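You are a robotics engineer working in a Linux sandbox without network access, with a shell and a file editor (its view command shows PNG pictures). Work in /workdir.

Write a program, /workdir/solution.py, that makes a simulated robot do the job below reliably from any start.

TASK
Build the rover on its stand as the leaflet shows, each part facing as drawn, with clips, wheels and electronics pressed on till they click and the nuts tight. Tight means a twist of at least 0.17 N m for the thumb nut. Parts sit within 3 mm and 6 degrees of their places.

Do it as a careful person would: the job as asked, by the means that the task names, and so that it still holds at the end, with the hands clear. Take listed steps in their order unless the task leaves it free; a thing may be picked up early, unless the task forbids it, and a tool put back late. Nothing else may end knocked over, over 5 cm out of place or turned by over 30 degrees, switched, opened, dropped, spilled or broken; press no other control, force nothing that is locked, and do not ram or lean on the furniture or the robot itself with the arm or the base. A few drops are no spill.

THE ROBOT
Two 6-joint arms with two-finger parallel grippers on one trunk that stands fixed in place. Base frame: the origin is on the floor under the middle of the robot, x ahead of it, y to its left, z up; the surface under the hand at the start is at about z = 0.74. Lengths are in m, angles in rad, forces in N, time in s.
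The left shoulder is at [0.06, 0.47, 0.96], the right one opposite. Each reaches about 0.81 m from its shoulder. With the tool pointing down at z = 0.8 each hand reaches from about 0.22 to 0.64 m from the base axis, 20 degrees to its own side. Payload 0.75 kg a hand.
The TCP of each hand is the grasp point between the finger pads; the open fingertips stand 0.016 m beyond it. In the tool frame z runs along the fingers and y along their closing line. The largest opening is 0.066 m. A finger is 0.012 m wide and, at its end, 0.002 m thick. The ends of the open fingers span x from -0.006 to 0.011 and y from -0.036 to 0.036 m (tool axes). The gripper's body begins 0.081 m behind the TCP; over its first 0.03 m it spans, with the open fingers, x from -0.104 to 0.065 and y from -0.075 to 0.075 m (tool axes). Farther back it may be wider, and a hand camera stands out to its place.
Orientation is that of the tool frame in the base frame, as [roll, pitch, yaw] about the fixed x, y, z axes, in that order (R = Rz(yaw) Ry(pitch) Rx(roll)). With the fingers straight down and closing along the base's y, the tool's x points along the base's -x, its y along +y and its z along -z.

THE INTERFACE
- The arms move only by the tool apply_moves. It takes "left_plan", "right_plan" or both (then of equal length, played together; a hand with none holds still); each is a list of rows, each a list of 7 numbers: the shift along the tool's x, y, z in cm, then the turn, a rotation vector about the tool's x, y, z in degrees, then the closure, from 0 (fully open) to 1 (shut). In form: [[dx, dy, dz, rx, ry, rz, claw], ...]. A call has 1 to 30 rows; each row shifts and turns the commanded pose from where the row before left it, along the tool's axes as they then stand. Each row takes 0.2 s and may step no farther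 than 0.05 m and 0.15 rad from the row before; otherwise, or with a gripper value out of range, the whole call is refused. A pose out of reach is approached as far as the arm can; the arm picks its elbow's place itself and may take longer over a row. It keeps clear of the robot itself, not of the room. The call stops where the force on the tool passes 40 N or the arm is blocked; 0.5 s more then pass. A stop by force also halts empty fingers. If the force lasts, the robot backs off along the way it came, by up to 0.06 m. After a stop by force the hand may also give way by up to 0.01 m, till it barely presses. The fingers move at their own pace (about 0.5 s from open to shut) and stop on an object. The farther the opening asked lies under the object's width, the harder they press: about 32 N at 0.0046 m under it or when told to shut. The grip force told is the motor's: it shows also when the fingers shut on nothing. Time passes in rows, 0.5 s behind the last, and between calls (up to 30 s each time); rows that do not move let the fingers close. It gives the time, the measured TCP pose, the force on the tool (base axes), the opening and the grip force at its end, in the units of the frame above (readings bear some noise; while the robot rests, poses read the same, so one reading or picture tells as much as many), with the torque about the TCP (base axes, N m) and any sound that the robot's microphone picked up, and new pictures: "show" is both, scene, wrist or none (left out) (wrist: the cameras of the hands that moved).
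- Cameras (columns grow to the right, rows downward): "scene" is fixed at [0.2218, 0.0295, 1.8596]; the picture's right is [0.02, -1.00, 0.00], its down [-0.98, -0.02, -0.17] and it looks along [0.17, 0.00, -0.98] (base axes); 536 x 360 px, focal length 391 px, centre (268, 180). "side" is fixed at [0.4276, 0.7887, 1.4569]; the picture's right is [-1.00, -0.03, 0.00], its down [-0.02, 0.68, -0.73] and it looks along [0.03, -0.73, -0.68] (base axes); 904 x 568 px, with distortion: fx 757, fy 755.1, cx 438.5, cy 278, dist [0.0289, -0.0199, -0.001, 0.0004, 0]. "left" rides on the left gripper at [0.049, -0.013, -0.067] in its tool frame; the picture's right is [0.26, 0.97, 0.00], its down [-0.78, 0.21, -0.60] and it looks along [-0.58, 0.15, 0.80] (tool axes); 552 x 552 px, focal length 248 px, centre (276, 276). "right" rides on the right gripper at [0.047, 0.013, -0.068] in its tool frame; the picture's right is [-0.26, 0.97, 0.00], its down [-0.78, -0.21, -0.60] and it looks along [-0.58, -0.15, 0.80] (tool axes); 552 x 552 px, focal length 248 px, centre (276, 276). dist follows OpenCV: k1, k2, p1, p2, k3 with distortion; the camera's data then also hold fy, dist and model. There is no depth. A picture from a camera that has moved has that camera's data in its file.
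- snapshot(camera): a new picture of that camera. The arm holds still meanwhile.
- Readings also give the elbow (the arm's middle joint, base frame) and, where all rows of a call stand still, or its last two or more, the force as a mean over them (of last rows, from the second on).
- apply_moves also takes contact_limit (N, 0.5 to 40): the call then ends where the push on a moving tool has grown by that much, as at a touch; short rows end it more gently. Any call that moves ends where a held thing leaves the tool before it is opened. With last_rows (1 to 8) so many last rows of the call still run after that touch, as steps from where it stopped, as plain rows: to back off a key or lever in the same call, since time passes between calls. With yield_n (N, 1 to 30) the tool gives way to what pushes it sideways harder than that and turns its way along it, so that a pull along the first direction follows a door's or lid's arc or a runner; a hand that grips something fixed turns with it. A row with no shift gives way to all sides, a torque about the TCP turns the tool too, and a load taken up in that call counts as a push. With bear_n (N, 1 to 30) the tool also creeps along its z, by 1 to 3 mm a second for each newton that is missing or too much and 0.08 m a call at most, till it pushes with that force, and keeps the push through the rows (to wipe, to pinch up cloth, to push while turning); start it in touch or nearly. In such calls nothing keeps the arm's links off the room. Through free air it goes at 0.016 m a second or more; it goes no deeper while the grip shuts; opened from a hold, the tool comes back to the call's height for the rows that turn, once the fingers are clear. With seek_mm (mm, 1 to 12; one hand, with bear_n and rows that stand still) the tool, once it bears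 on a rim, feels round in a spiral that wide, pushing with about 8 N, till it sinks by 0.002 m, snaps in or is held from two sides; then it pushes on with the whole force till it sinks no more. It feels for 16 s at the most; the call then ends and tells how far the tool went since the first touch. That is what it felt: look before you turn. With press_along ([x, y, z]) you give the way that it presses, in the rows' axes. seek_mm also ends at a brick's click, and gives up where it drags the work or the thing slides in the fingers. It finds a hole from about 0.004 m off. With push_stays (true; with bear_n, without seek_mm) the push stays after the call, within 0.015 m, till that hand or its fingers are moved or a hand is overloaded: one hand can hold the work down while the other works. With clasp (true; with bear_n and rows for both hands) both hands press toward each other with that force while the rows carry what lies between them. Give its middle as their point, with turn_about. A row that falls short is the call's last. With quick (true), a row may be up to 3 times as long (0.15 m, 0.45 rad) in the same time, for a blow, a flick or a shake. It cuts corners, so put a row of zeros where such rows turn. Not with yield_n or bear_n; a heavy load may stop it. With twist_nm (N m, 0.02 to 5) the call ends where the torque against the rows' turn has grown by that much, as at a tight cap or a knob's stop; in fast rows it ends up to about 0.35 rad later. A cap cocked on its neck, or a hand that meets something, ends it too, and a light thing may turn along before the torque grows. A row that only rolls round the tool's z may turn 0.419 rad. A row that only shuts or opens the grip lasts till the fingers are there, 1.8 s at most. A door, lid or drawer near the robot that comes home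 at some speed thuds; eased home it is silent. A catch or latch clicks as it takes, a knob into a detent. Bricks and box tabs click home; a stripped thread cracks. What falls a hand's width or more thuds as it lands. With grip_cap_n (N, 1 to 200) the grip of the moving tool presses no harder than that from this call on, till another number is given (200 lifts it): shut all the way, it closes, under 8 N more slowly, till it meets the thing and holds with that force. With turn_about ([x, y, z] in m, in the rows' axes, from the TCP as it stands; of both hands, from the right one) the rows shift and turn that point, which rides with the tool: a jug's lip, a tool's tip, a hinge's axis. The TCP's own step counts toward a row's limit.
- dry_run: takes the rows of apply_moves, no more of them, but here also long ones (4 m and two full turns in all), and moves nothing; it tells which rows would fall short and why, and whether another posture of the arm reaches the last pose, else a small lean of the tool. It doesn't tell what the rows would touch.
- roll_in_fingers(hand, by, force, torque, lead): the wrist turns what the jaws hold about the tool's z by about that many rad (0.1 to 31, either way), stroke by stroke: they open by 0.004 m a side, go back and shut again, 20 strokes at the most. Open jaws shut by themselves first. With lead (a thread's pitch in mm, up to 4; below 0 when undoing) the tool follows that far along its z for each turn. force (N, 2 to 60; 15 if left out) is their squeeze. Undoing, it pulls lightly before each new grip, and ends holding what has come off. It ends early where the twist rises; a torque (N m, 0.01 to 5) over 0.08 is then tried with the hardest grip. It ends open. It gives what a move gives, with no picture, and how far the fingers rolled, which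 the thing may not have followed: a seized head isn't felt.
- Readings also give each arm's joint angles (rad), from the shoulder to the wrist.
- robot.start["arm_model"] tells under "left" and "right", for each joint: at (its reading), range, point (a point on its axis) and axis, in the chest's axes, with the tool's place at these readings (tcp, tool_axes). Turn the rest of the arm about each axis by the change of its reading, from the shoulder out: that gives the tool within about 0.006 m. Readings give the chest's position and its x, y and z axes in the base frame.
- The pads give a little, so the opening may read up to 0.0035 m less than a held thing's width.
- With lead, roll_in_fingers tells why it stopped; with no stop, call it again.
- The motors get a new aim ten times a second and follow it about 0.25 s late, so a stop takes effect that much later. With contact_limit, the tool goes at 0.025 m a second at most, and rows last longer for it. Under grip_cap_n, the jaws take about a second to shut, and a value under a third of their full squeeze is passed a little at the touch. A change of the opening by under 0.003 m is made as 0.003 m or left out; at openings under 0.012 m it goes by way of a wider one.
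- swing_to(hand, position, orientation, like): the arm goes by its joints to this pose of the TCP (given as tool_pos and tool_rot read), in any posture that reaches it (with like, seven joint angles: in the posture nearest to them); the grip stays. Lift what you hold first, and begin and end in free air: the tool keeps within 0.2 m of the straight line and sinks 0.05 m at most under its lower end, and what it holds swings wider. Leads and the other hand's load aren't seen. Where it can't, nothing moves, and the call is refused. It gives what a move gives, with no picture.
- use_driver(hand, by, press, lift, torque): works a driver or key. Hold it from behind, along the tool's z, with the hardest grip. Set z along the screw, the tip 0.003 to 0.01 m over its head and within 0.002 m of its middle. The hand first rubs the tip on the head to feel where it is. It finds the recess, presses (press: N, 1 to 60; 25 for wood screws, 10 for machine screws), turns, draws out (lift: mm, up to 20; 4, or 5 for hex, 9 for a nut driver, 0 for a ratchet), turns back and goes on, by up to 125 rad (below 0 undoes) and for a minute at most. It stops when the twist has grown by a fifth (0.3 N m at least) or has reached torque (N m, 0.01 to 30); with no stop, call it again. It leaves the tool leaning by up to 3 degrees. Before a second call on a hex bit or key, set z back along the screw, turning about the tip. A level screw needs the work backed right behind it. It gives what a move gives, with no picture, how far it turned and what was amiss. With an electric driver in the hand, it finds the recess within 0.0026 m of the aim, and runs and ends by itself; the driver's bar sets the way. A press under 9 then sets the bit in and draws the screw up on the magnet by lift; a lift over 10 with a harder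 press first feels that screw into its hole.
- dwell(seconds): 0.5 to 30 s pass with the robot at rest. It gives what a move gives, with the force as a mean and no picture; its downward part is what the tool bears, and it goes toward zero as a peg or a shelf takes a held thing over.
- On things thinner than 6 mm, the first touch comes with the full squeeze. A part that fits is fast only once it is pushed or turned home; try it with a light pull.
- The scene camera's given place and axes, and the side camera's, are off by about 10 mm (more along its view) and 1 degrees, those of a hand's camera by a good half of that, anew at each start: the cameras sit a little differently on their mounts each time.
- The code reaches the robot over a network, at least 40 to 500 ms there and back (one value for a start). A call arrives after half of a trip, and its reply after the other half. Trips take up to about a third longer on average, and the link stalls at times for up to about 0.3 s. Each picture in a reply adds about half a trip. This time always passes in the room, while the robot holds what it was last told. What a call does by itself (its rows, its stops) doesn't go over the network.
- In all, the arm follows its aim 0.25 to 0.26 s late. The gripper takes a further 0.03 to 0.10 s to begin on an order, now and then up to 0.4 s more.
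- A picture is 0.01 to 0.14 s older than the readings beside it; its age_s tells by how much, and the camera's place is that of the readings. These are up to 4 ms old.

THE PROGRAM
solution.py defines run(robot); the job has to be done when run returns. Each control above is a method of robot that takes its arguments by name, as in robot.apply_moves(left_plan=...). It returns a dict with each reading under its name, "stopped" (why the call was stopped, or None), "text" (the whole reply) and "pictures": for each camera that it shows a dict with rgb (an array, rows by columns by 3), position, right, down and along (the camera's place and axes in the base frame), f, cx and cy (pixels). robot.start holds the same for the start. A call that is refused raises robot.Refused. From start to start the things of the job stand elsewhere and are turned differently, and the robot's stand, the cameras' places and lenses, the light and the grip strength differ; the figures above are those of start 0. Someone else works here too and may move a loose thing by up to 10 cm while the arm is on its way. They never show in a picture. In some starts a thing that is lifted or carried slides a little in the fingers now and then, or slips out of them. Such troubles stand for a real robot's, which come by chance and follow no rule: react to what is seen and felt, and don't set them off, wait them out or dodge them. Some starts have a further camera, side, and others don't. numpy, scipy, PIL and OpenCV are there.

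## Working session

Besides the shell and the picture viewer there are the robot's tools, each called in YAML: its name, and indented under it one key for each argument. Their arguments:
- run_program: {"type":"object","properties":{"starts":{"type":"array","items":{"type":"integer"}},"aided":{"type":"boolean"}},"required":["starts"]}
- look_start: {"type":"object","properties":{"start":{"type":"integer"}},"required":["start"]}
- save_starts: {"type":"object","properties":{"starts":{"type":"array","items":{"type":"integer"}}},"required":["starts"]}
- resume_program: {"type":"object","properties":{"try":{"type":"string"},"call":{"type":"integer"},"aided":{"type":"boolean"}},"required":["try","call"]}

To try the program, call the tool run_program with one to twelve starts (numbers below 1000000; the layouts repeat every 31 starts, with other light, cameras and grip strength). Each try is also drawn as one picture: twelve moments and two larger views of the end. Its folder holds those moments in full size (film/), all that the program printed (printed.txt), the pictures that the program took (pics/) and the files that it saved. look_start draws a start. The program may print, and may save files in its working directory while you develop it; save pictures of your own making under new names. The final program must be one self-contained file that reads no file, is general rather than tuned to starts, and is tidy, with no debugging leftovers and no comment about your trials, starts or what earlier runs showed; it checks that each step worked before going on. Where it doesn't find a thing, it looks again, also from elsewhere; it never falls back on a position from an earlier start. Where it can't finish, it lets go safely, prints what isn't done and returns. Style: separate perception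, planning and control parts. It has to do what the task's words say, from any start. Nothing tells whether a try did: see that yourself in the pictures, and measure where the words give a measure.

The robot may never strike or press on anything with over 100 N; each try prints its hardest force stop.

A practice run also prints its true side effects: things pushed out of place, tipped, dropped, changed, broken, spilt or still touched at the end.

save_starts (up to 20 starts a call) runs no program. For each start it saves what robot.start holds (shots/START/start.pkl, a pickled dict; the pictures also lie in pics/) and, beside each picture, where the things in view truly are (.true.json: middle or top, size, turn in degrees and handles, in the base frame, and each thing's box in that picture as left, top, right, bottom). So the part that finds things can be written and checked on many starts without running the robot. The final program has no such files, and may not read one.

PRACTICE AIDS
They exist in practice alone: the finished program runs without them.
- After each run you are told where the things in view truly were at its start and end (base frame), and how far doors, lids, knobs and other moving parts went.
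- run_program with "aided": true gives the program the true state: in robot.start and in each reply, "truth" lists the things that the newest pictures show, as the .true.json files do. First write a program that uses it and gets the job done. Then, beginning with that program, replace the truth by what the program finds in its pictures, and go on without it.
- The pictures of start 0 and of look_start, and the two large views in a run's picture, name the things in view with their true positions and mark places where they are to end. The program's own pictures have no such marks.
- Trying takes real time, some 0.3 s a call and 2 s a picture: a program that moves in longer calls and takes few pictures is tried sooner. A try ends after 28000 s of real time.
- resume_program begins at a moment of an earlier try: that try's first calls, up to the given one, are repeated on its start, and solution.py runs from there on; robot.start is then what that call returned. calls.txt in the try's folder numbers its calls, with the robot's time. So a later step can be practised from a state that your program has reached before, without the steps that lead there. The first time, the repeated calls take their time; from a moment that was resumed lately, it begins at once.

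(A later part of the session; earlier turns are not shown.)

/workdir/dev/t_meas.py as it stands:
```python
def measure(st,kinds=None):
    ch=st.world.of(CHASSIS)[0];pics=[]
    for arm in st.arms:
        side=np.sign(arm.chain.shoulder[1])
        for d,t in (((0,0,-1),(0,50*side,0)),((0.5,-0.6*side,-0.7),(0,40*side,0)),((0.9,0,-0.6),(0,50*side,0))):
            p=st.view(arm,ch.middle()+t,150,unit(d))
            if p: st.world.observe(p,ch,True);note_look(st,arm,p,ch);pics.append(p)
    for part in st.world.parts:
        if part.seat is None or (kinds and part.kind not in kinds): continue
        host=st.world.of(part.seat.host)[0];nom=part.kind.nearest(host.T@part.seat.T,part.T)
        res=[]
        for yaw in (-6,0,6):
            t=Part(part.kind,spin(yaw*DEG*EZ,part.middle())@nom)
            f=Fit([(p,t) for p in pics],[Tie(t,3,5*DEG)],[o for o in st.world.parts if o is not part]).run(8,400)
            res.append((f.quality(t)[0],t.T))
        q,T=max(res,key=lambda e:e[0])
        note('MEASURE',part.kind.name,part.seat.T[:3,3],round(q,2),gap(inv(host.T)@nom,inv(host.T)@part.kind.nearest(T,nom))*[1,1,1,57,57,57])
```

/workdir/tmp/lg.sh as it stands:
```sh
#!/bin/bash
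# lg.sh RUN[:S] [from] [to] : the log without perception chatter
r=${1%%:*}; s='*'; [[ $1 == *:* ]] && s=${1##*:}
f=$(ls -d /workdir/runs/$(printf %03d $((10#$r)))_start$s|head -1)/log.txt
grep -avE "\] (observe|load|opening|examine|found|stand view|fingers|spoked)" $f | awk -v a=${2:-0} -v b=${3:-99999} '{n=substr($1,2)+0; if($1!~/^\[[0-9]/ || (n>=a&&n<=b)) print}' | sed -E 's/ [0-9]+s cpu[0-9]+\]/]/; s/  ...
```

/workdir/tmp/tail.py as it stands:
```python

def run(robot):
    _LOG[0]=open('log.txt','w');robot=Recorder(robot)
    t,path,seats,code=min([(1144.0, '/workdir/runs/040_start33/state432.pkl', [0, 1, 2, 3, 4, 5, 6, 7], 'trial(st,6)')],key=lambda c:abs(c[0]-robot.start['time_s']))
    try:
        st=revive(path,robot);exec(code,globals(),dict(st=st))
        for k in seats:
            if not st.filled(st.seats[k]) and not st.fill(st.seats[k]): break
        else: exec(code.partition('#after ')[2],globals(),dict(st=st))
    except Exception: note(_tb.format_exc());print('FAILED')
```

```bash
cd /workdir && diff tmp/src040/i_handling.py src/i_handling.py | head -150; cat dev/head.py; cat res.py
```

```text
20a21,24
>     def onward(self, start, distance):
>         """The tool's pose, turned as at a start, with the tips so much farther along their way than they are now."""
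>         return pose(apply(self.arm.tool(), self.tip()) + self.way * distance - apply(start, self.tip())) @ start
> 
73,74c77
<         arm.close_in(part.T @ grip, PAD, -EZ, [10, 4, 0])
<         note("at grasp", apply(part.T @ grip, PAD) - apply(arm.tool(), PAD))  #D
---
>         arm.reach_in(part.T @ grip, [10, 4, 0])
76a80
>             arm.failures.append(arm.tool())
86c90,91
<         arm.held = Load(part.kind, inv(arm.tool()) @ part.T, grip, visit.grasp.width)
---
>         arm.held = Load(part.kind, inv(arm.tool()) @ part.T, grip, arm.opening + 1)
>         arm.held.refused = visit.grasp.cost >= CARRY_ONLY
97c102,103
<         self.close_on(visit, part, grasp.width - 5.5, grasp.width + 2.5)
---
>         widest = max(width for _, axis, width, _ in part.kind.pinches if abs(axis @ grasp.T[:3, 1]) > 0.9 and width < grasp.opening)
>         self.close_on(visit, part, grasp.width - 5.5, widest + 2.5)
157c163,166
<         arm.glide(fitting.aim(depth - 7, aside, turn), step=2.5, show="wrist")
---
>         if fitting.seat.fix == "squeeze":
>             arm.glide(fitting.aim(depth - 3, aside, turn), step=1.5, push=fitting.push(1.5), show="wrist")
>         else:
>             arm.glide(fitting.aim(depth - 7, aside, turn), step=2.5, show="wrist")
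160c169
<         return fitting.short() < depth - 2.3
---
>         return fitting.short() < depth - (1.2 if fitting.seat.fix == "squeeze" else 2.3)
168,171c177,184
<         """Moves a part that has entered its seat on, as far as it goes without force. Returns whether that is home."""
<         seat = fitting.seat
<         end = seat.slack - 2 if seat.fix in ("screw", "squeeze") else 0
<         while fitting.short() > end + 1 and not fitting.arm.clicked():
---
>         """Moves a part that has entered its seat on, as far as it goes without force. Returns whether that is home.
> 
>         A wheel goes by short steps and a light push, as a long step that is held up would tip the rover.
>         """
>         arm, seat, start = fitting.arm, fitting.seat, fitting.aim(0)
>         end = seat.slack - 2 if seat.fix == "screw" else 1.5 if seat.fix == "squeeze" else 0
>         stride, push = (3, fitting.push(1.5)) if seat.fix == "squeeze" else (12, None)
>         while fitting.short() > end + 1 and norm(fitting.aside()) < 4.5 and not arm.clicked():
173,179c186,189
<             if seat.fix == "squeeze":
<                 fitting.arm.glide(fitting.aim(end - 1), step=3, push=fitting.push(2), show="wrist")
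<             else:
<                 fitting.arm.glide(fitting.aim(max(short - 12, end - 3), fitting.aside()), step=3, show="wrist")
<             self.look(fitting.arm, fitting.host)
<             note("advance", fitting.misses().mean(0), fitting.misses() @ fitting.way, fitting.arm.force)  #D
<             if fitting.short() > short - 2:
---
>             arm.glide(fitting.onward(start, min(stride, short - end + 3)), step=stride / 4, push=push, show="wrist")
>             self.look(arm, fitting.host)
>             note("advance", fitting.misses().mean(0), fitting.misses() @ fitting.way, arm.force)  #D
>             if fitting.short() > short - stride / 6:
181c191
<         return fitting.short() < fitting.seat.slack
---
>         return fitting.short() < seat.slack
201c211
<         for aside, turn in search_pattern(fitting.way, norm(np.ptp(fitting.tips, axis=0))):
---
>         for aside, turn in search_pattern(fitting.way, norm(np.ptp(fitting.tips, axis=0)), 1.5 if seat.kind is WHEEL else 0.9):
214c224
<         seat.failures.append(arm.tool())
---
>         arm.failures.append(fitting.planned)
277a288,303
>     def overhang(self, arm, wheel):
>         """How much farther than usual a wheel, which may droop, stands out on its shaft."""
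>         host, others = self.world.of(CHASSIS)[0], [other for other in self.world.parts if other is not wheel]
>         picture, results = self.look(arm, host)[0], []
>         home = host.T @ wheel.seat.T
>         for out, droop in ((2, 0), (6, 0), (10, 0), (6, 16), (10, 12), (10, 24)):
>             trial = Part(WHEEL, home @ pose(out * EX, rot(droop * DEG * EY)))
>             fit = Fit([(picture, trial)], [Tie(trial, 3, 6 * DEG)], others).run(8, 400)
>             results.append((fit.quality(trial)[0], apply(inv(home) @ trial.T, WHEEL.body.corners)[:, 0].max() - 17))
>         quality, overhang = max(results)
>         note("overhang", round(quality, 2), round(overhang, 1))  #D
>         if quality < 0.35:
>             self.confirm(arm, wheel, False)
>             raise Trouble("the wheel is hard to make out")
>         return max(overhang, 0)
> 
287a314,315
>         outward = pose(self.overhang(arm, wheel) * home.T[:3, 0])
>         arm.close_in(outward @ host.T @ grip, PAD, -EZ, [40, 28, 17], show="wrist")
289,291c317
<         arm.close_in(host.T @ grip, PAD, -EZ, [30, 18], show="wrist")
<         self.look(arm, host)
<         arm.close_in(host.T @ grip, PAD, -EZ, [10, 4, 0])
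---
>         arm.reach_in(host.T @ grip, [16, 10, 4, 0])
308,309c334
<         arm.close_in(pose(height * EZ) @ nut.T @ path[-1], PAD, -EZ, [8, 5, 2.5, 0] if arm.lost else [4, 0])
<         note("regrip", apply(pose(height * EZ) @ nut.T @ path[-1], PAD) - apply(arm.tool(), PAD))  #D
---
>         arm.reach_in(pose(height * EZ) @ nut.T @ path[-1], [8, 5, 2.5, 0] if arm.lost else [4, 0])
import pickle as _pickle, os as _os, time as _time, sys as _sys, traceback as _tb
np.set_printoptions(precision=2,suppress=True,linewidth=220)
_LOG=[None];_CALLS=[0];_T0=_time.process_time();_SIM=[0]
def note(*a):
    s=f'[{_CALLS[0]} {_SIM[0]:.0f}s cpu{_time.process_time()-_T0:.0f}] '+' '.join(str(x) for x in a)
    if _LOG[0]: _LOG[0].write(s+'\n');_LOG[0].flush()
    else: print(s)
_MOVES=[]
def note_move(arm,q,way): _MOVES.append((_CALLS[0],arm.hand,q,way,arm.reading,arm.command,arm.force,arm.trim.copy()))
class Recorder:
    def __init__(s,robot):
        s.robot=robot;s.start=robot.start;s.Refused=robot.Refused;s.f=open('tape.pkl','wb');s.dump('start',{},robot.start)
    def dump(s,name,k,r):
        r=dict(r)
        if name!='start' and r.get('pictures'): r['pictures']={c:{a:(cv2.imencode('.png',b)[1] if a=='rgb' else b) for a,b in p.items()} for c,p in r['pictures'].items()}
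        _pickle.dump((_CALLS[0],name,k,r),s.f);s.f.flush()
    def __getattr__(s,name):
        def call(**k):
            _CALLS[0]+=1
            r=getattr(s.robot,name)(**k);_SIM[0]=r.get('time_s',_SIM[0]);s.dump(name,k,r);return r
        return call
def read_tape(path):
    out=[]
    with open(path,'rb') as f:
        while True:
            try: out.append(_pickle.load(f))
            except (EOFError,_pickle.UnpicklingError): return out
def unpack(r):
    r=dict(r)
    if r.get('pictures'): r['pictures']={c:{a:(cv2.imdecode(b,1) if a=='rgb' and b.ndim<3 else b) for a,b in p.items()} for c,p in r['pictures'].items()}
    return r
class Replay:
    class Refused(Exception): pass
    class End(BaseException): pass
    def __init__(s,path,at=None):
        s.tape=read_tape(path+'/tape.pkl');s.start=s.tape[0][3];s.k=0
        if at is not None: s.k=[t[0] for t in s.tape].index(at)
    def __getattr__(s,name):
        def call(**k):
            s.k+=1
            if s.k>=len(s.tape): raise s.End()
            n,nm,kk,r=s.tape[s.k];_CALLS[0]=n;_SIM[0]=r.get('time_s',_SIM[0])
            assert nm==name,(n,nm,name)
            return unpack(r)
        return call
class _P(_pickle.Pickler):
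    def persistent_id(s,o):
        if isinstance(o,(Recorder,Replay)): return ('robot',)
        if isinstance(o,Kind): return ('kind',o.name)
        if isinstance(o,type) and globals().get(o.__name__) is o and o.__module__==Kind.__module__: return ('class',o.__name__)
        if isinstance(o,Shape):
            for k in globals().values():
                if isinstance(k,Kind):
                    if k.shape is o: return ('shape',k.name)
                    if k.body is o: return ('body',k.name)
    def reducer_override(s,o):
        if type(o).__module__==Kind.__module__ and not isinstance(o,type) and hasattr(o,'__dict__') and globals().get(type(o).__name__) is type(o):
            import copyreg
            return copyreg._reconstructor,(type(o),object,None),o.__dict__
        return NotImplemented
def save_state(o,path):
    with open(path,'wb') as f: _P(f).dump((_CALLS[0],o))
def load_state(path,robot=None):
    kinds={k.name:k for k in globals().values() if isinstance(k,Kind)}
    class U(_pickle.Unpickler):
        def persistent_load(s,p):
            return robot if p[0]=='robot' else globals()[p[1]] if p[0]=='class' else kinds[p[1]] if p[0]=='kind' else getattr(kinds[p[1]],p[0])
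    n,o=U(open(path,'rb')).load();_CALLS[0]=n;return o
def note_look(st,arm,picture,focus):
    if not _LOG[0]: return
    _os.makedirs('looks',exist_ok=True)
    things=[Part(p.kind,p.T) for p in st.world.parts if picture.share_seen(p)>0.1 and norm(p.middle()-picture.T[:3,3])<350]
    if arm.held: things.append(Part(arm.held.kind,picture.T@inv(arm.calibration.mount())@arm.held.T))
    save_state((picture.T,picture.f,picture.centre,arm.hand,picture.opening,arm.calibration.mount(),things,arm.held is not None),f'looks/{_CALLS[0]}.pkl')
def checkpoint(st):
    if _LOG[0]: save_state(st,f'state{_CALLS[0]}.pkl');note('checkpoint',sum(st.filled(s) for s in st.seats))
def revive(path,robot):
    st=load_state(path,robot);st.__class__=Builder;old=getattr(st,'seats',[]);st.seats=[x for step in assembly_steps() for x in step]
    st.__dict__.setdefault('clearings',collections.Counter());st.__dict__.setdefault('searches',0);st.world.__dict__.setdefault('around_deck',[]);st.prepared=True;st.retired=False
    for p in st.world.parts+[s.part for s in st.world.sightings]:
        p.__dict__.setdefault('levels',None);p.__dict__.setdefault('absences',0);p.__dict__.setdefault('turned',0);p.__dict__.setdefault('fast',p.seat is not None)
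        if p.seat is not None and p.seat not in st.seats: p.seat=min([x for x in st.seats if x.kind is p.kind],key=lambda x:norm((x.T-p.seat.T)[:3,3]))
    for a in st.arms:
        c=a.calibration
        for k,v in dict(aim=a.reading,bias=np.zeros(3),sounds='',failures=[]).items(): a.__dict__.setdefault(k,v)
        if not hasattr(a,'told'): a.restart(a.command,True)
        if a.bias.ndim==1: a.bias=np.eye(4)
        if not hasattr(c,'local'): c.local,c.local_doubt,c.locality=np.zeros(6),np.diag(c.LOCAL_SPREAD**2),np.zeros(6)
    return st
#!/usr/bin/env python3
# res.py RUN:CALL:SEATS[:code] ... : dev build that resumes from saved states (picked by sim time); SEATS = slice or list
import sys,glob,os,re
cases=[]
for a in sys.argv[1:]:
    run,call,seats,*code=a.split(':',3);d=glob.glob('/workdir/runs/%03d_*'%int(run.split('_')[0])+(run.split('_')[1] if '_' in run else ''))[0]
    t=[float(l.split()[1]) for l in open(d+'/calls.txt') if l.split() and l.split()[0]==call][0]
    seats=[int(x) for x in seats.split(',')] if ',' in seats else list(range(int(seats)))
    cases.append((t,f'{d}/state{call}.pkl',seats,code[0] if code else 'pass'));print(os.path.basename(d),call,t)
open('/workdir/tmp/tail.py','w').write(f'''
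def run(robot):
    _LOG[0]=open('log.txt','w');robot=Recorder(robot)
    t,path,seats,code=min({cases!r},key=lambda c:abs(c[0]-robot.start['time_s']))
    try:
        st=revive(path,robot);exec(code,globals(),dict(st=st))
        for k in seats:
            if not st.filled(st.seats[k]) and not st.fill(st.seats[k]): break
        else: exec(code.partition('#after ')[2],globals(),dict(st=st))
    except Exception: note(_tb.format_exc());print('FAILED')
''')
os.system('cd /workdir && ./build.sh dev/t_meas.py tmp/tail.py')
```

```bash
cd /workdir && tmp/lg.sh 042:62 380 470 | cut -c1-200 | head -60
```

```text
[380] reached [ 0.31 -0.36 -0.32]
[381] settle 0.75 [ 0.47 0.26 -0.08 0.29 -0.08 0.45] pinch at [ 3.41 -0.2 11.94]
[388] before [ 0.04 14.28 -0.57] [ 0.19 -0.12 -0.26]
[389] probe [ 0. 0. -0.] 0.0 [-1.82 7.12 -0.86] [7.13] [ 12.1 -15.07 -4.84]
[390] advance [-1.84 4.03 -0.53] [4.04] [ 11.64 -15.53 -5.21]
[391] advance [-1.71 1.56 -0.7 ] [1.57] [ 3.61 -4.19 -4.97]
[391] seated [-1.71 1.56 -0.7 ]
[394] checkpoint 7
[397] overhang 0.85 -0.3
[404] reached [-0.18 0.53 0.64]
[404] at squeeze [-0.18 0.53 0.64] left 35
[405] HEARD snap
[405] squeezed [-1.3 -2.89 1.22] 52.1
[407] misfit wheel 1 0.89 [ 0.74 -0.5 -0.51 1.72 0.01 0.62]
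[407] checkpoint 8
[407] plan spacer 4.6 | l w12 [383. 205. 761.] tilt 40 | l w12 [602. 59. 804.] tilt 40 
[409] pinpoint spacer 0.74 0.5
[413] reached [0.51 0.29 0.77]
[414] settle 0.69 [-0.07 -0.32 0.2 0.16 -0.06 0.24] pinch at [ 2.89 0.09 11.29]
[415] SLIP [ 2.41 -0.07 1.99 -0.26 9.39 -0.12] 0.59 0.68 5.1467245203782985
[416] SLIP [ 2.34 -0.07 0.13 -0.01 6.1 -0.02] 0.7 0.79 4.88706390089955
[416] TROUBLE the spacer has shifted in the fingers
[417] plan spacer 7.7 | l w12 [355. 150. 761.] tilt 25 | l w12 [355. 150. 761.] tilt 40 | l w12 [602. 59. 804.] tilt 40 
[424] pinpoint spacer 0.68 9.3
[424] checkpoint 8
[424] plan spacer 4.6 | l w12 [357. 141. 761.] tilt 40 | l w12 [602. 59. 804.] tilt 40 
[426] pinpoint spacer 0.76 0.7
[430] reached [ 0.33 -0.53 0.83]
[431] settle 0.65 [-0.2 -0.29 -0.12 -0.08 0.25 -0.16] pinch at [ 3.06 -0.1 10.9 ]
[432] SLIP [ 2.1 -0.03 0.99 -0.01 7. -0.01] 0.69 0.75 4.147501584940344
[438] before [ 0.26 1.08 -63.4 ] [ 0.12 -0.18 0.11]
[439] probe [ 0. 0. -0.] 0.0 [ -0.78 1.45 -62.83] [62.83] [ 20.35 -12.08 1.48]
[442] SLIP [ 1.94 -0.12 0.47 -0.08 5.54 -0.02] 0.7 0.77 4.230188934345472
[444] TROUBLE the spacer has shifted in the fingers
[445] plan spacer 4.7 | l w12 [602. 59. 804.] tilt 27 
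[450] before [ 1.23 -0.84 -60.1 ] [-0.3 -0.57 -0.04]
[451] probe [ 0. 0. -0.] 0.0 [ -1.55 -0.84 -59.51] [59.52] [12.59 -9.06 -0.92]
[452] advance [ -4.28 -3.5 -48.52] [48.53] [-3.33 2.8 2.74]
[457] before [ -0.88 -0.14 -64.77] [0.03 0.25 0.01]
[458] probe [ 0. 0. -0.] 0.0 [ 1.1 -0.22 -53.44] [53.43] [ 0.92 -0.12 3.89]
[459] advance [ 1.51 -0.28 -44.09] [44.09] [ 18.04 -12.21 0.62]
[460] advance [ 1.67 -2.66 -30.61] [30.61] [-1.95 2.16 3.16]
[461] advance [ 0.25 -5.62 -18.43] [18.43] [ 2.08 -0.79 3.67]
[462] SLIP [ 1.05 -0.02 0.78 0.17 3.53 0.08] 0.75 0.79 3.0925440525660783
[466] before [ 4.23 -3.75 -60.79] [-0.19 0.09 0.05]
[467] probe [ 0.23 0.87 -0. ] 0.0 [ 4.13 -4.57 -55.32] [55.31] [-13.05 8.64 -0.36]
```

```bash
cd /workdir && tmp/lg.sh 042:75 440 540 | cut -c1-200 | head -50; tmp/lg.sh 042:90 400 470 | cut -c1-200 | head -40
```

```text
[440] before [ 0.63 0.69 -64.94] [0.07 0.14 0.29]
[441] probe [-0.61 -0.66 0. ] 0.0 [ 2.16 3.66 -56.59] [56.58] [ 1.42 -1.34 4.24]
[442] advance [ 2.9 4.81 -44.23] [44.22] [-1.89 1.74 3.04]
[447] before [ 0.34 -0.24 -64.04] [-0.15 -0.33 -0.06]
[448] probe [ 0.27 -0.86 0. ] 0.0 [ -0.16 4.46 -57.87] [57.86] [ 1.66 -2.03 3.66]
[453] before [ -1.23 0.56 -64.57] [0.09 0.08 0.03]
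[454] probe [ 0.88 -0.2 -0. ] -0.0 [ -3.34 2.09 -62.88] [62.87] [ 1.69 -1.5 7.51]
[459] before [ -0.75 0.23 -67.55] [ 0.2 -0.02 -0.1 ]
[460] probe [ 0.61 0.66 -0. ] 0.0 [ -1.76 1.77 -59.06] [59.06] [ 2.11 -2.53 4.13]
[461] advance [ -2.19 3.59 -49.14] [49.13] [-5.89 5.88 2.76]
[462] advance [ -2.92 4.91 -38.92] [38.91] [-7.69 7.72 2.88]
[467] before [ -0.02 -1.26 -64.93] [ 0.09 0.06 -0.08]
[468] probe [-0.27 0.86 -0. ] 0.0 [ -1.81 1.35 -64.06] [64.06] [-2.96 3.72 8.16]
[473] before [ 0.75 0.24 -64.99] [0.07 0.19 0.22]
[474] probe [-0.88 0.2 0. ] -0.0 [ -1.36 2.85 -63.52] [63.52] [ 2.14 -1.9 9.67]
[479] before [ 2.01 0.9 -64.03] [-0.12 -0.3 0.24]
[480] probe [-1.22 -1.32 0. ] 0.0 [ 1.2 4.65 -58.31] [58.3] [ 1.35 -1.15 4.44]
[485] before [ -0.29 1.13 -64.2 ] [ 0.02 0.02 -0.08]
[486] probe [-0.21 -1.79 0.01] 0.0 [ -2.33 3.67 -63.41] [63.4] [ 2.12 -1.52 9.45]
[491] before [ -1.43 1.01 -63.71] [-0.13 -0.02 -0.08]
[492] probe [ 0.88 -1.57 0. ] -0.0 [ -2.61 3.39 -58.74] [58.74] [ 0.64 -0.74 5.64]
[493] advance [ -0.62 5.48 -47.15] [47.13] [-7.78 7.52 2.11]
[496] SLIP [-0.71 -0.02 -1.03 -0.36 -3.64 -0.23] 0.7 0.75 2.862200734103575
[498] TROUBLE the spacer has shifted in the fingers
[499] plan spacer 7.6 | l w12 [250. 65. 761.] tilt 40 | l w12 [250. 65. 761.] tilt 25 | l w12 [496. -10. 804.] tilt 25 
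[505] pinpoint spacer 0.69 6.7
[505] checkpoint 9
[505] plan spacer 3.9 | l w12 [286. 147. 761.] tilt 20 | l w12 [496. -10. 804.] tilt 20 
[507] pinpoint spacer 0.72 0.8
[511] reached [-0.42 0.46 -1.21]
[512] settle 0.64 [ 0.08 -0.24 0.04 -0.6 -0.37 0.09] pinch at [ 3.26 -0.28 13.06]
[515] SLIP [-0.76 -0.08 -2.03 -0.54 -4.5 -0.22] 0.65 0.71 4.064061577657807
[519] before [ 0.5 -0.49 -62.99] [-0.17 -0.32 -0.07]
[520] probe [-0. -0. 0.] 0.0 [ -0.88 1.16 -57.25] [57.25] [ 2.38 -2.66 3.62]
[521] advance [ -1.61 1.62 -48.27] [48.27] [-1.34 1.87 3.48]
[522] advance [ -2.39 2.37 -40.42] [40.42] [-0.36 0.62 4.9 ]
[523] advance [ -2.7 2.42 -32.76] [32.76] [-3.39 3.62 5.51]
[524] advance [ -2.77 2.35 -27.28] [27.28] [-3.75 4.23 8.65]
[525] advance [ -2.78 2.35 -22.35] [22.35] [-4.39 5.03 9. ]
[526] SLIP [ 1.68 -0.15 -1.41 -0.73 2.21 -0.32] 0.67 0.73 1.957848753193029
[526] advance [ -3.2 3.86 -16.75] [16.75] [-3.26 3.51 7.38]
[531] before [ -0.73 0.72 -65.91] [ 0.06 0.33 -0.11]
[532] probe [-0. -0. 0.] 0.0 [ -1.44 2.04 -57.61] [57.61] [ 2.01 -2.75 4.45]
[533] advance [ -1.76 2.76 -44.78] [44.78] [-12.06 12.58 1.4 ]
[534] advance [ -3.29 3.43 -39.08] [39.08] [-2.2 3.29 10.04]
[539] before [ 0.81 0.29 -64.93] [ 0.03 -0.06 0.02]
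[540] probe [-0.84 -0.33 0. ] 0.0 [ -0.83 2.61 -64.33] [64.33] [ 2.11 -2.3 9.44]
[400] misfit spacer 1 0.68 [ 0.7 0.74 0.46 -0.54 0.5 -0. ]
[400] checkpoint 9
[400] plan spacer 3.5 | l w12 [385. 295. 761.] tilt 20 | l w12 [547. 40. 805.] tilt 20 
[403] pinpoint spacer 0.75 0.2
[407] reached [0.1 0.36 0.16]
[408] settle 0.74 [0.02 0.54 0.34 0.06 0.23 0.33] pinch at [ 3.18 -0.02 12.12]
[414] before [ -0.39 0.49 -65.27] [-0.09 -0.1 0.12]
[415] probe [-0. 0. -0.] 0.0 [ -1.19 1.08 -60.36] [60.36] [ 18.99 -15.06 1.46]
[420] before [ 0.98 -0.94 -63.08] [-0.31 -0.18 0.08]
[421] probe [-0. 0. -0.] 0.0 [ 0.15 -0.2 -54.51] [54.51] [-6.48 5.12 1.68]
[422] advance [ -0.14 0.17 -41.61] [41.61] [ 3.34 -2.95 3.74]
[423] SLIP [-2.18 -0.09 -1.27 -0.11 -8.3 -0.11] 0.6 0.66 6.152270704308362
[423] advance [ 2.13 -4.38 -31.36] [31.37] [ 0.32 -0.59 3.13]
[428] before [ 0.74 -0.99 -63.88] [-0.06 -0.05 -0.11]
[429] SLIP [-0.79 -0.19 -2.16 -0.38 -5.15 -0.26] 0.63 0.68 4.214872824693268
[429] probe [-0.44 0.79 -0. ] 0.0 [ 0.46 -2.28 -63.7 ] [63.7] [ 4.02 -2.86 9.31]
[434] TROUBLE the spacer has shifted in the fingers
[435] plan spacer 4.4 | l w12 [547. 40. 805.] tilt 33 
[440] before [ 0.27 0.13 -62.84] [-0.12 -0.07 0.09]
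[441] probe [-0. 0. -0.] 0.0 [ -0.32 1. -57.04] [57.04] [ 2.36 -1.95 3.73]
[442] advance [ 1.53 3.1 -46.58] [46.58] [ 0.69 -0.47 3.57]
[443] advance [ 2.76 4.9 -36.82] [36.82] [ 1.97 -1.66 3.63]
[446] SLIP [-0.6 -0.03 -1.06 -0.06 -2.93 -0.04] 0.69 0.73 2.499952539088061
[448] before [ 0.5 -0.88 -63.3 ] [-0.25 -0.05 -0.01]
[449] probe [-0. 0. -0.] 0.0 [ 0.24 0.32 -57.1 ] [57.1] [ 0.78 -0.64 3.45]
[450] advance [ 0.01 1.63 -47.34] [47.34] [ 2. -1.33 3.82]
[451] advance [ 1.16 4.34 -37.75] [37.76] [ 1.47 -1.29 4.02]
[452] advance [ 0.12 5.28 -28.34] [28.34] [-4.89 3.46 4.29]
[457] before [ -0.16 -1.82 -64.15] [-0.35 0.05 -0.09]
[458] SLIP [-0.62 -0.02 -0.71 -0.03 -2.43 -0.03] 0.69 0.74 2.1047988746149913
[458] probe [-0.37 0.82 -0. ] 0.0 [ 0.69 -1.64 -56.44] [56.44] [ 2.27 -1.52 3.24]
[459] advance [ 0.11 -0.7 -47.31] [47.31] [11.99 -8.94 -3.03]
[460] advance [ -0.73 2.03 -39.11] [39.11] [ 1.39 -0.97 3.56]
[461] advance [ 0.57 5.04 -30.38] [30.39] [-8.82 5.69 2.9 ]
[466] before [ 1.76 0.31 -65.43] [0.06 0.14 0.05]
[467] probe [-0.9 0.09 -0. ] 0.0 [ 2.73 0.23 -52.87] [52.87] [-2.57 1.37 2.99]
[468] advance [ 2.76 1.77 -42.12] [42.13] [ 2.15 -1.72 3.56]
[469] advance [ 2.36 4.22 -34. ] [34.] [-2.93 1.56 5.59]
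 File "solution.py", line 2984, in run
 measure(st)
```

```bash
cd /workdir && rm -f tmp/a.png; ls runs/042_start62/looks | sort -n | awk -F. '$1>405 && $1<470' | tr '\n' ' '; python3 tmp/lk.py 042:62 "[414,415,416,431,432,433,437,439]" "(150,150,450,450,1.5,4)"
```

```text
407.pkl 409.pkl 410.pkl 415.pkl 416.pkl 419.pkl 424.pkl 426.pkl 427.pkl 432.pkl 434.pkl 436.pkl 439.pkl 440.pkl 442.pkl 446.pkl 448.pkl 451.pkl 452.pkl 453.pkl 455.pkl 458.pkl 459.pkl 460.pkl 461.pkl 462.pkl 464.pkl 467.pkl 468.pkl Traceback (most recent call last):
  File "/workdir/tmp/lk.py", line 3, in <module>
    ra=sys.argv[1].split(':');run=glob.glob('/workdir/runs/%03d_start%s'%(int(ra[0]),ra[1] if len(ra)>1 else '*'))[0];calls=[int(c) for c in sys.argv[2].split(',')]
                                                                                                                             ~~~^^^
ValueError: invalid literal for int() with base 10: '[414'
```

```bash
cd /workdir && rm -f tmp/a.png; cat tmp/lk.py; python3 tmp/lk.py 042:62 415,416,432,434,436,439,440,442 "(150,150,450,450,1.5,4)"
```

```text
# lk.py RUN CALL[,CALL..] [x0,y0,x1,y1,scale,cols] : pictures of a run with the model's edges
exec(open('/workdir/dev/lib.py').read())
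ra=sys.argv[1].split(':');run=glob.glob('/workdir/runs/%03d_start%s'%(int(ra[0]),ra[1] if len(ra)>1 else '*'))[0];calls=[int(c) for c in sys.argv[2].split(',')]
x0,y0,x1,y1,sc,cols=eval(sys.argv[3]) if len(sys.argv)>3 else (0,0,552,552,1,3)
plain=len(sys.argv)>4
tape={t[0]:t for t in read_tape(run+'/tape.pkl')};ims=[]
for c in calls:
    pics=unpack(tape[c][3]).get('pictures')
    if not pics: print('no picture',c);continue
    data=list(pics.values())[0];im=cv2.resize(data['rgb'][y0:y1,x0:x1,::-1],None,fx=sc,fy=sc,interpolation=cv2.INTER_CUBIC)
    f=f'{run}/looks/{c}.pkl'
    if os.path.exists(f) and not plain:
        T,ff,cen,hand,op,mount,things,held=load_state(f);p=Picture(data);p.T=T
        fing=Thing(finger_shape(op),T@inv(mount))
        for k,t in enumerate(things+[fing]):
            o=Outline(p,t,things+[fing])
            for q in (p.project(o.points())+.5-[x0,y0])*sc-.5:
                cv2.circle(im,tuple((q*16).astype(int)),9,(255,0,255) if t is fing else (0,255,255) if held and k==len(things)-1 else (0,255,0),-1,cv2.LINE_AA,4)
    cv2.putText(im,str(c),(5,20),0,0.7,(0,0,255),2);ims.append(im)
if os.path.exists('/workdir/tmp/a.png'): os.remove('/workdir/tmp/a.png')
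while len(ims)%cols and len(ims)>cols: ims.append(0*ims[0])
cv2.imwrite('/workdir/tmp/a.png',np.vstack([np.hstack(ims[k:k+cols]) for k in range(0,len(ims),cols)]))
```

View /workdir/tmp/a.png

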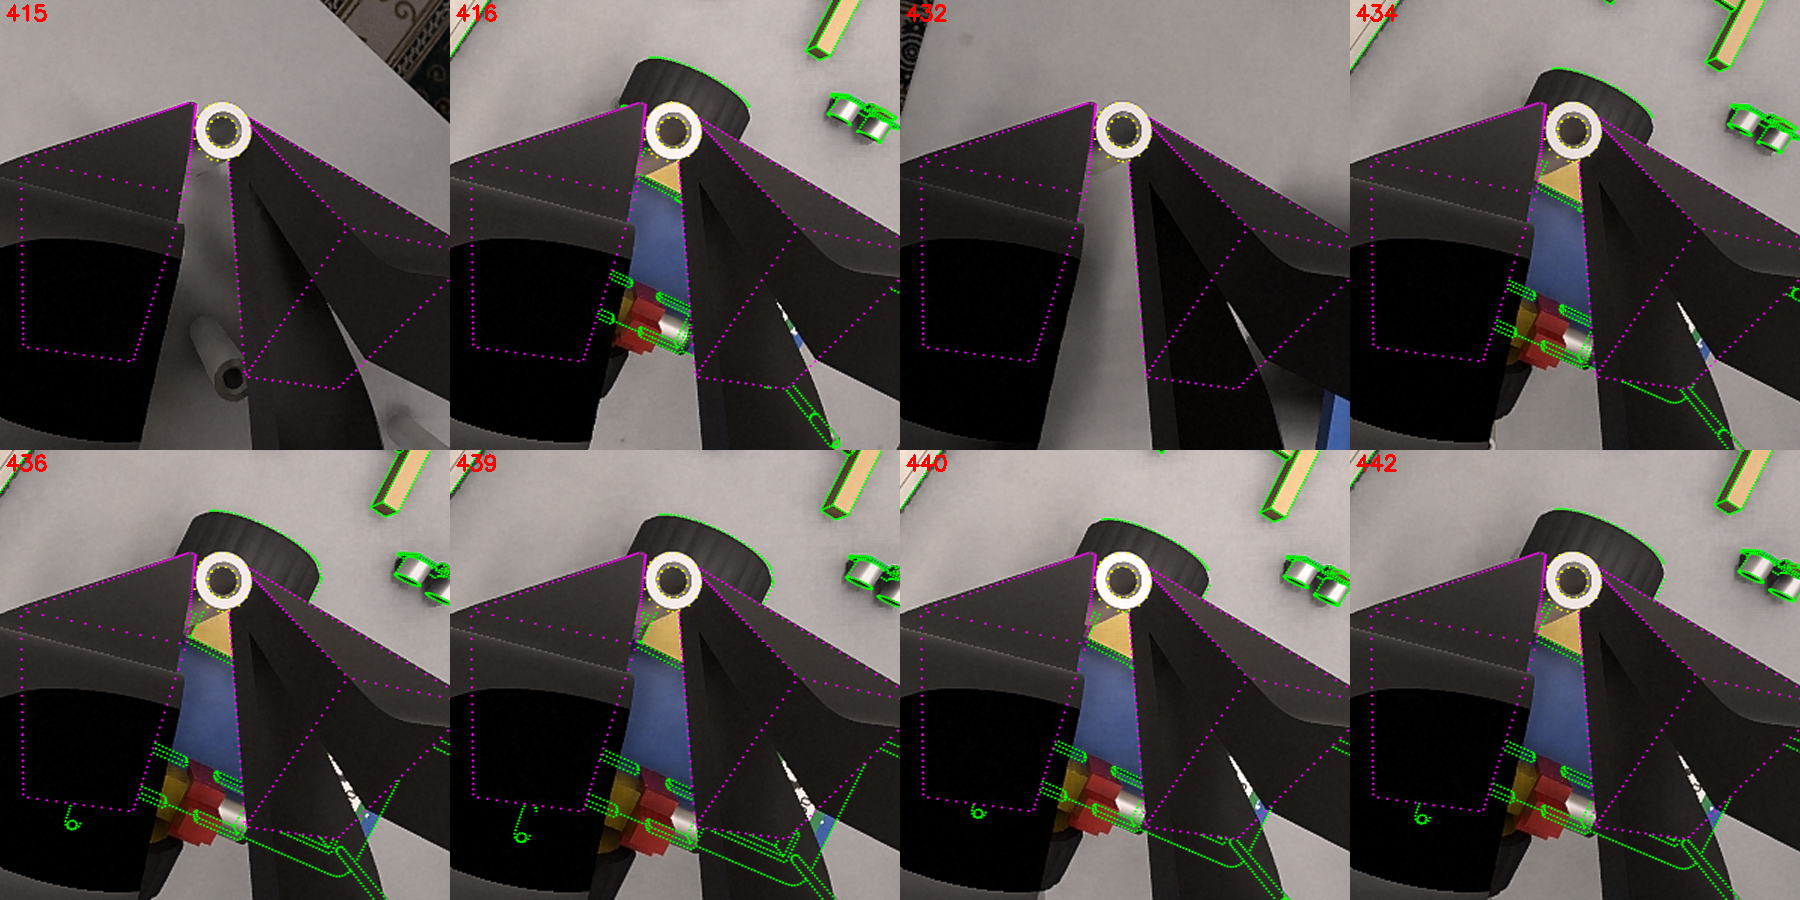

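```bash
cd /workdir && diff tmp/src040/d_map.py src/d_map.py; diff tmp/src040/c_vision.py src/c_vision.py; cat src/c_vision.py | sed -n 1,290p
```

```text
183c183
<         floor[:3, :3] += np.outer(ray, ray) * (0.5 / extent) ** 2
---
>         floor[:3, :3] += np.outer(ray, ray) * (0.5 / extent + 0.01 * (part.kind is WHEEL)) ** 2
# ======================================================================================
# Perception: pictures, and models fitted to them
# ======================================================================================

MATERIALS = ["blue", "green", "red", "yellow", "brass", "wood", "orange", "black", "white", "metal", "hole", "other"]
MATERIAL = {name: number for number, name in enumerate(MATERIALS)}
UNKNOWN = MATERIAL["other"]
# hue and its spread in degrees, and the saturations between which the colour becomes certain
HUES = {"blue": (222, 16, 0.06, 0.22), "green": (142, 22, 0.05, 0.18), "red": (0, 10, 0.12, 0.3),
        "yellow": (50, 7, 0.12, 0.4), "brass": (43, 8, 0.08, 0.25), "wood": (31, 7, 0.1, 0.25),
        "orange": (22, 8, 0.3, 0.5)}


def ramp(value, low, high):
    return np.clip((value - low) / (high - low), 0, 1)


def likeness(colours, glare):
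    """How much colours (the bare table being 1, 1, 1) look like each material.

    Where red reaches the glare, wood and orange turn toward yellow; brass may shine white.
    """
    r, g, b = np.moveaxis(colours, -1, 0)
    x, y, level = r - (g + b) / 2, (g - b) * 0.866, colours.max(-1)
    hue, saturation = np.arctan2(y, x), np.hypot(x, y) / (level + 0.15)
    grey = 1 - ramp(saturation, 0.12, 0.25)
    table = {name: np.exp(-0.5 * (wrap(hue - centre * DEG) / (spread * DEG)) ** 2) * ramp(saturation, low, high)
             for name, (centre, spread, low, high) in HUES.items()}
    yellowed = ramp(r / glare[0], 0.92, 0.97) * ramp(hue, 15 * DEG, 30 * DEG) * (1 - ramp(hue, 65 * DEG, 80 * DEG))
    for name in ("wood", "orange"):
        table[name] = np.maximum(table[name], yellowed * ramp(saturation, *HUES[name][2:]))
    shine = np.maximum(ramp(colours.min(-1), 1.05, 1.3), ramp(np.minimum(r / glare[0], g / glare[1]), 0.9, 0.96))
    table["brass"] = np.maximum(table["brass"], shine)
    table["black"] = grey * (1 - ramp(level, 0.4, 0.7))
    table["white"] = grey * ramp(level, 0.55, 1.05)
    table["metal"] = grey * ramp(level, 0.1, 0.3)
    table["hole"] = table["other"] = np.ones_like(level)
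    return np.stack([table[name] for name in MATERIALS], -1).astype(np.float32)


class Frame:
    """A pose that a fit may adjust."""

    def __init__(self, T):
        self.T = np.array(T, float)


class Picture(Frame):
    """A camera's picture; T is the camera's pose (x right, y down, z along)."""

    SCALE = np.float32(8192)

    def __init__(self, data):
        super().__init__(pose(np.array(data["position"]) * 1000,
                              orthonormal(np.array([data["right"], data["down"], data["along"]]).T)))
        self.f, self.centre = float(data["f"]), np.array([data["cx"], data["cy"]]) - 0.5
        rgb = np.ascontiguousarray(data["rgb"])
        if data.get("dist") is not None:
            lens = np.array([[self.f, 0, self.centre[0]], [0, data.get("fy", self.f), self.centre[1]], [0, 0, 1]])
            plain = lens.copy()
            plain[1, 1] = self.f
            rgb = cv2.undistort(rgb, lens, np.array(data["dist"], float), None, plain)
        self.rgb = rgb  #D
        self.size, self.hidden, self.riders = np.array(rgb.shape[1::-1]), np.zeros(rgb.shape[:2], np.uint8), []
        smooth = cv2.GaussianBlur(rgb.astype(np.float32), (0, 0), 0.6)
        table = self.table_colour(smooth)
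        self.levels = (smooth / table * self.SCALE).astype(np.uint16)
        self.glare = np.maximum(np.percentile(smooth[::3, ::3], 99.8, axis=(0, 1)), 232) / table

    def table_colour(self, smooth):
        v, u = np.mgrid[4:self.size[1]:8, 4:self.size[0]:8]
        uv = np.c_[u.ravel(), v.ravel()]
        colours, spot = smooth[uv[:, 1], uv[:, 0]] + 1, self.on_level(uv, TABLE_Z)
        usable = (np.ptp(colours, axis=1) < 0.3 * colours.max(1)) & (colours.mean(1) > 70)
        central = usable & (np.abs(spot[:, 0] - 480) < 260) & (np.abs(spot[:, 1]) < 600)
        colours = colours[central if central.sum() > 150 else usable]
        if len(colours) < 20:
            return np.full(3, 170, np.float32)
        level = colours.mean(1)
        return (np.median(colours / level[:, None], axis=0) * np.percentile(level, 65)).astype(np.float32)

    def project(self, points):
        local = apply(inv(self.T), points)
        return local[..., :2] / np.maximum(local[..., 2:], 1e-3) * self.f + self.centre

    def rays(self, uv):
        flat = (np.asarray(uv, float) - self.centre) / self.f
        return unit(np.concatenate([flat, np.ones_like(flat[..., :1])], -1)) @ self.T[:3, :3].T

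    def on_level(self, uv, z):
        rays = self.rays(uv)
        return self.T[:3, 3] + rays * ((z - self.T[2, 3]) / np.minimum(rays[..., 2], -1e-3))[..., None]

    def shows(self, uv, margin=2):
        inside = ((uv > margin) & (uv < self.size - 1 - margin)).all(-1)
        u, v = np.moveaxis(np.clip(np.rint(uv), 0, self.size - 1).astype(int), -1, 0)
        return inside & (self.hidden[v, u] == 0)

    def sample(self, uv):
        levels = cv2.remap(self.levels, uv.astype(np.float32), None, cv2.INTER_LINEAR, borderMode=cv2.BORDER_REPLICATE)
        return levels / self.SCALE

    def cover(self, things, margin):
        """The pixels that things cover, widened by a margin."""
        mask = np.zeros_like(self.hidden)
        for thing in things:
            for solid in thing.shape.solids:
                corners = apply(thing.T, solid.corners)
                uv = self.project(corners[(corners - self.T[:3, 3]) @ self.T[:3, 2] > 2])
                if len(uv) > 2:
                    cv2.fillConvexPoly(mask, cv2.convexHull(np.clip(np.rint(uv), -9999, 9999).astype(np.int32)), 1)
        return cv2.dilate(mask, cv2.getStructuringElement(cv2.MORPH_ELLIPSE, (2 * margin + 1,) * 2))

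    def share_seen(self, thing):
        """How much of a thing lies in the picture and outside its hidden parts."""
        points = apply(thing.T, thing.shape.points[::max(1, len(thing.shape.points) // 40)])
        return float((self.shows(self.project(points)) & ((points - self.T[:3, 3]) @ self.T[:3, 2] > 15)).mean())


class Thing(Frame):
    """A shape at a pose."""

    def __init__(self, shape, T, part=None):
        super().__init__(T)
        self.shape, self.part = shape, part


def cast(things, origin, rays):
    """First hits of unit rays: distance, thing, solid, material and normal."""
    distance, normal = np.full(len(rays), np.inf), np.zeros((len(rays), 3))
    which, solid, material = np.full(len(rays), -1), np.full(len(rays), -1), np.full(len(rays), UNKNOWN)
    for number, thing in enumerate(things):
        to = apply(thing.T, thing.shape.centre) - origin
        ahead = rays @ to
        index = np.flatnonzero(to @ to - thing.shape.radius ** 2 < ahead * np.abs(ahead))
        if len(index):
            d, owner, n = thing.shape.cast(apply(inv(thing.T), origin), rays[index] @ thing.T[:3, :3])
            hit = d < distance[index]
            index, owner = index[hit], owner[hit]
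            distance[index], which[index], solid[index] = d[hit], number, owner
            material[index] = np.array([MATERIAL[s.material] for s in thing.shape.solids])[owner]
            normal[index] = n[hit] @ thing.T[:3, :3].T
    return distance, which, solid, material, normal


class Outline:
    """The edges of one thing that a picture should show, and where they are found in it."""

    def __init__(self, picture, thing, others=(), most=900):
        self.picture, self.thing = picture, thing
        shape, eye = thing.shape, picture.T[:3, 3]
        to_eye = apply(inv(thing.T), eye) - shape.points
        front1, front2 = (shape.n1 * to_eye).sum(1) > 0, (shape.n2 * to_eye).sum(1) > 0
        index = np.flatnonzero((front1 != front2) | (front1 & shape.sharp))
        points = apply(thing.T, shape.points[index])
        index = index[picture.shows(picture.project(points)) & ((points - eye) @ picture.T[:3, 2] > 15)]
        thinning = max(1.0, len(index) / (2 * most))
        index = index[np.arange(0, len(index) - 0.5, thinning).astype(int)]
        points = apply(thing.T, shape.points[index])
        uv = picture.project(points)
        tangent = picture.project(points + shape.tangents[index] @ thing.T[:3, :3].T) - uv
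        length = np.linalg.norm(tangent, axis=1) * shape.length[index] * thinning
        normal = unit(tangent[:, ::-1] * [1, -1])
        riders = [Thing(rider.shape, picture.T @ rider.T) for rider in picture.riders]
        hits = cast([thing] + [o for o in others if o is not thing] + riders, eye,
                    picture.rays(np.vstack([uv + 0.6 * normal, uv - 0.6 * normal])))
        distance, which, solid, material, facing = (h.reshape(2, len(index), *h.shape[1:]) for h in hits)
        depth = np.linalg.norm(points - eye, axis=1)
        own = (which == 0) & (solid == shape.owner[index])
        slack = 0.7 + 2.5 * depth / picture.f
        seen = own.any(0) & (distance > depth - slack).all(0) & (length > 0.2)
        same = (material[0] == material[1]) & ((facing[0] * facing[1]).sum(1) > 0.85)
        step = np.ptp(np.minimum(distance, 1e4), axis=0) > 2 * slack
        keep = seen & (~same | step)
        faint = np.where(same, 0.3, np.where(material[0] == material[1], 0.6, 1.0))
        faint = faint * np.where((np.abs(points[:, 2] - TABLE_Z) < 2.5) & (material == UNKNOWN).any(0), 0.4, 1)
        self.index, self.normal, self.material = index[keep], normal[keep], material[:, keep]
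        self.weight = (np.minimum(length, 4) / 3 * faint)[keep]
        self.found, self.strength = np.zeros((keep.sum(), 1, 2)), np.zeros((keep.sum(), 1))

    def points(self):
        return apply(self.thing.T, self.thing.shape.points[self.index])

    def search(self, reach):
        """Collects the likely places of each edge point within reach pixels across it."""
        if not len(self.index):
            return
        uv, normal = self.picture.project(self.points()), self.normal
        offsets = np.arange(-reach - 2.5, reach + 2.6, 0.5)
        line = uv[:, None] + offsets[:, None] * normal[:, None]
        aside = (normal[:, ::-1] * [1, -1])[:, None]
        colours = sum(self.picture.sample(line + k * aside) for k in (-1, 0, 1)) / 3
        change = colours[:, 2:] - colours[:, :-2]
        tint = change - change.mean(-1, keepdims=True)
        slope = np.sqrt((change ** 2).mean(-1) + 3 * (tint ** 2).mean(-1))
        before, here, after = slope[:, 2:-4], slope[:, 3:-3], slope[:, 4:-2]
        peak = (here > before) & (here >= after) & self.picture.shows(line[:, 4:-4], 1)
        best = np.argsort(-here * peak, axis=1)[:, :2 + int(reach / 2)]
        row = np.arange(len(uv))[:, None]
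        before, here, after = before[row, best], here[row, best], after[row, best]
        place = offsets[best + 4] + 0.25 * np.clip((before - after) / np.minimum(before - 2 * here + after, -1e-6), -1, 1)
        plus, minus = colours[row, best + 7], colours[row, best + 1]
        floor = 0.012 + 0.03 * (plus + minus).mean(-1) / 2
        self.strength = peak[row, best] * here ** 2 / (here ** 2 + floor ** 2) * self.agreement(plus, minus)
        self.found = uv[:, None] + place[..., None] * normal[:, None]

    def agreement(self, plus, minus):
        """How well the colours on both sides of an edge suit the materials expected there."""
        row, (a, b) = np.arange(len(plus)), self.material
        on_plus, on_minus = likeness(plus, self.picture.glare), likeness(minus, self.picture.glare)
        darker = (minus.mean(-1) - plus.mean(-1)) / (minus.mean(-1) + plus.mean(-1) + 0.1)
        tone = np.array([{"black": -2, "hole": -1, "white": 1}.get(name, 0) for name in MATERIALS])
        votes = np.sign(tone[b] - tone[a])[:, None] * np.clip(darker * 8, -1, 1) * 0.7
        for material, sign in ((a, 1), (b, -1)):
            coloured = (material < len(HUES))[:, None]
            votes = votes + coloured * sign * 2 * (on_plus[row, :, material] - on_minus[row, :, material])
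        present = np.where((a == b)[:, None], np.maximum(on_plus[row, :, a], on_minus[row, :, a]),
                           on_plus[row, :, a] * 0.5 + on_minus[row, :, b] * 0.5)
        expected = np.where((a == b) | ((tone[a] == tone[b]) & (np.minimum(a, b) >= len(HUES))), 0.7, 0.3)
        return np.clip(expected[:, None] + votes, 0.03, 1) * (0.2 + 0.8 * ramp(present, 0.1, 0.7))

    def misses(self, spread):
        """Each point's distance to its likeliest place in the picture, and the trust in that place."""
        miss = ((self.found - self.picture.project(self.points())[:, None]) * self.normal[:, None]).sum(-1)
        trust = self.strength * np.exp(-0.5 * (miss / spread) ** 2)
        row, best = np.arange(len(miss)), trust.argmax(1)
        return miss[row, best], trust[row, best]

    def pull(self):
        """Pixels across the edge for each mm that its point moves."""
        local = apply(inv(self.picture.T), self.points())
        inward = -(self.normal * local[:, :2]).sum(1) / local[:, 2]
        return (np.c_[self.normal, inward] * self.picture.f / local[:, 2:]) @ self.picture.T[:3, :3].T

    def quality(self):
        """The share of the expected edges that the picture bears out."""
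        return float(self.weight @ self.misses(0.9)[1] / (self.weight.sum() + 1))

    def evidence(self):
        """The thing's pose as seen from the camera, and the information on it, in the thing's own axes."""
        (miss, trust), T = self.misses(0.7), self.thing.T
        pull, weight = self.pull() @ T[:3, :3], np.sqrt(trust * self.weight) / 0.8
        rows = np.c_[pull, np.cross(self.thing.shape.points[self.index], pull)] * weight[:, None]
        information = rows.T @ rows
        step = np.linalg.solve(information + np.diag(np.repeat([4.0, 0.08], 3) ** -2), rows.T @ (miss * weight))
        return inv(self.picture.T) @ T @ pose(step[:3], rot(step[3:])), information


class Tie:
    """What is known of a frame's pose beforehand: relative to another frame, or to the base."""

    def __init__(self, frame, shift, turn, to=None, at=None):
        """shift, turn: how far it may be off, at the origin and in the axes of the pose at (else at its own origin)."""
        self.frame, self.to = frame, to or Frame(np.eye(4))
        self.relative = inv(self.to.T) @ frame.T
        at = pose(frame.T[:3, 3]) if at is None else at
        spread = np.r_[np.broadcast_to(shift, 3), np.broadcast_to(turn, 3)]
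        self.weights = np.kron(np.eye(2), at[:3, :3].T) / spread[:, None] @ lever(at[:3, 3] - frame.T[:3, 3])


class Fit:
    """Adjusts frames so that the edges of things fall on their edges in pictures."""

    def __init__(self, sights, ties, others=()):
        self.sights, self.ties = sights, ties
        self.frames = list({id(t.frame): t.frame for t in ties}.values())
        self.slot = {id(f): slice(6 * k, 6 * k + 6) for k, f in enumerate(self.frames)}
        self.others = list({id(t): t for t in [*others, *(thing for _, thing in sights)]}.values())
        self.outlines, self.information = [], np.eye(6 * len(self.frames))

    def run(self, reach=6, most=900):
        while True:
            self.outlines = [Outline(picture, thing, self.others, most) for picture, thing in self.sights]
            for outline in self.outlines:
                outline.search(max(reach, 2))
            for share in (0.6, 0.5, 0.4, 0.3):
                self.step(max(reach * share, 0.6))
            if reach <= 2:
                return self
            reach = max(reach * 0.5, 2)

    def rows(self, outline, spread):
        miss, trust = outline.misses(spread)
        pull, points = outline.pull(), outline.points()
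        rows = np.zeros((len(miss), 6 * len(self.frames)))
        for frame, sign in ((outline.thing, 1), (outline.picture, -1)):
            if id(frame) in self.slot:
                rows[:, self.slot[id(frame)]] = sign * np.c_[pull, np.cross(points - frame.T[:3, 3], pull)]
        weight = np.sqrt(trust * outline.weight) / (1.3 * spread)
        return rows * weight[:, None], miss * weight
```

```bash
cd /workdir && for r in 038 039 040 042; do for d in runs/${r}_start*; do echo -n "$d: "; grep -a -A1 "SLIP" $d/log.txt | grep -a "] load" | awk '{print $5}' | sort | uniq -c | tr '\n' ' '; echo; done; done
```

```text
runs/038_start35:       1 clip       6 spacer       1 wheel 
runs/038_start45:       1 battery       1 chassis       1 clip       2 spacer       1 upper       4 wheel 
runs/038_start46:       5 wheel 
runs/038_start47:       7 wheel 
runs/038_start49:       2 battery       2 wheel 
runs/038_start51:       1 clip       2 spacer 
runs/038_start52:       2 wheel 
runs/038_start53: 
runs/039_start52: 
runs/040_start31:       3 clip       1 motor       1 spacer 
runs/040_start32:       1 clip      12 spacer       3 wheel 
runs/040_start33:       3 wheel 
runs/040_start38:       1 clip       5 spacer 
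runs/040_start44:       1 chassis       1 motor       4 spacer       1 upper 
runs/040_start48:       2 clip       6 spacer       1 thumb       1 wheel 
runs/040_start55:       2 beacon       4 spacer       1 thumb 
runs/040_start56:       1 beacon       1 motor       1 thumb       1 wheel 
runs/040_start58:       1 upper 
runs/040_start59:      13 spacer       1 thumb       1 wheel 
runs/040_start60:       3 spacer       1 upper       2 wheel 
runs/040_start61: 
runs/042_start62:       1 clip      13 spacer       1 wheel 
runs/042_start64: 
runs/042_start65:       1 battery       1 motor       2 spacer       1 wheel 
runs/042_start66:       1 clip       3 motor       1 sensor       3 spacer       1 upper 
runs/042_start67:       3 spacer       1 thumb       1 wheel 
runs/042_start68:       1 clip       3 spacer       1 wheel 
runs/042_start70:       2 spacer       1 wheel 
runs/042_start71:       1 board       1 motor       4 spacer       1 wheel 
runs/042_start72: 
runs/042_start75:       9 spacer       1 wheel 
runs/042_start90:       7 spacer       1 wheel 
runs/042_start92:       2 motor 
```

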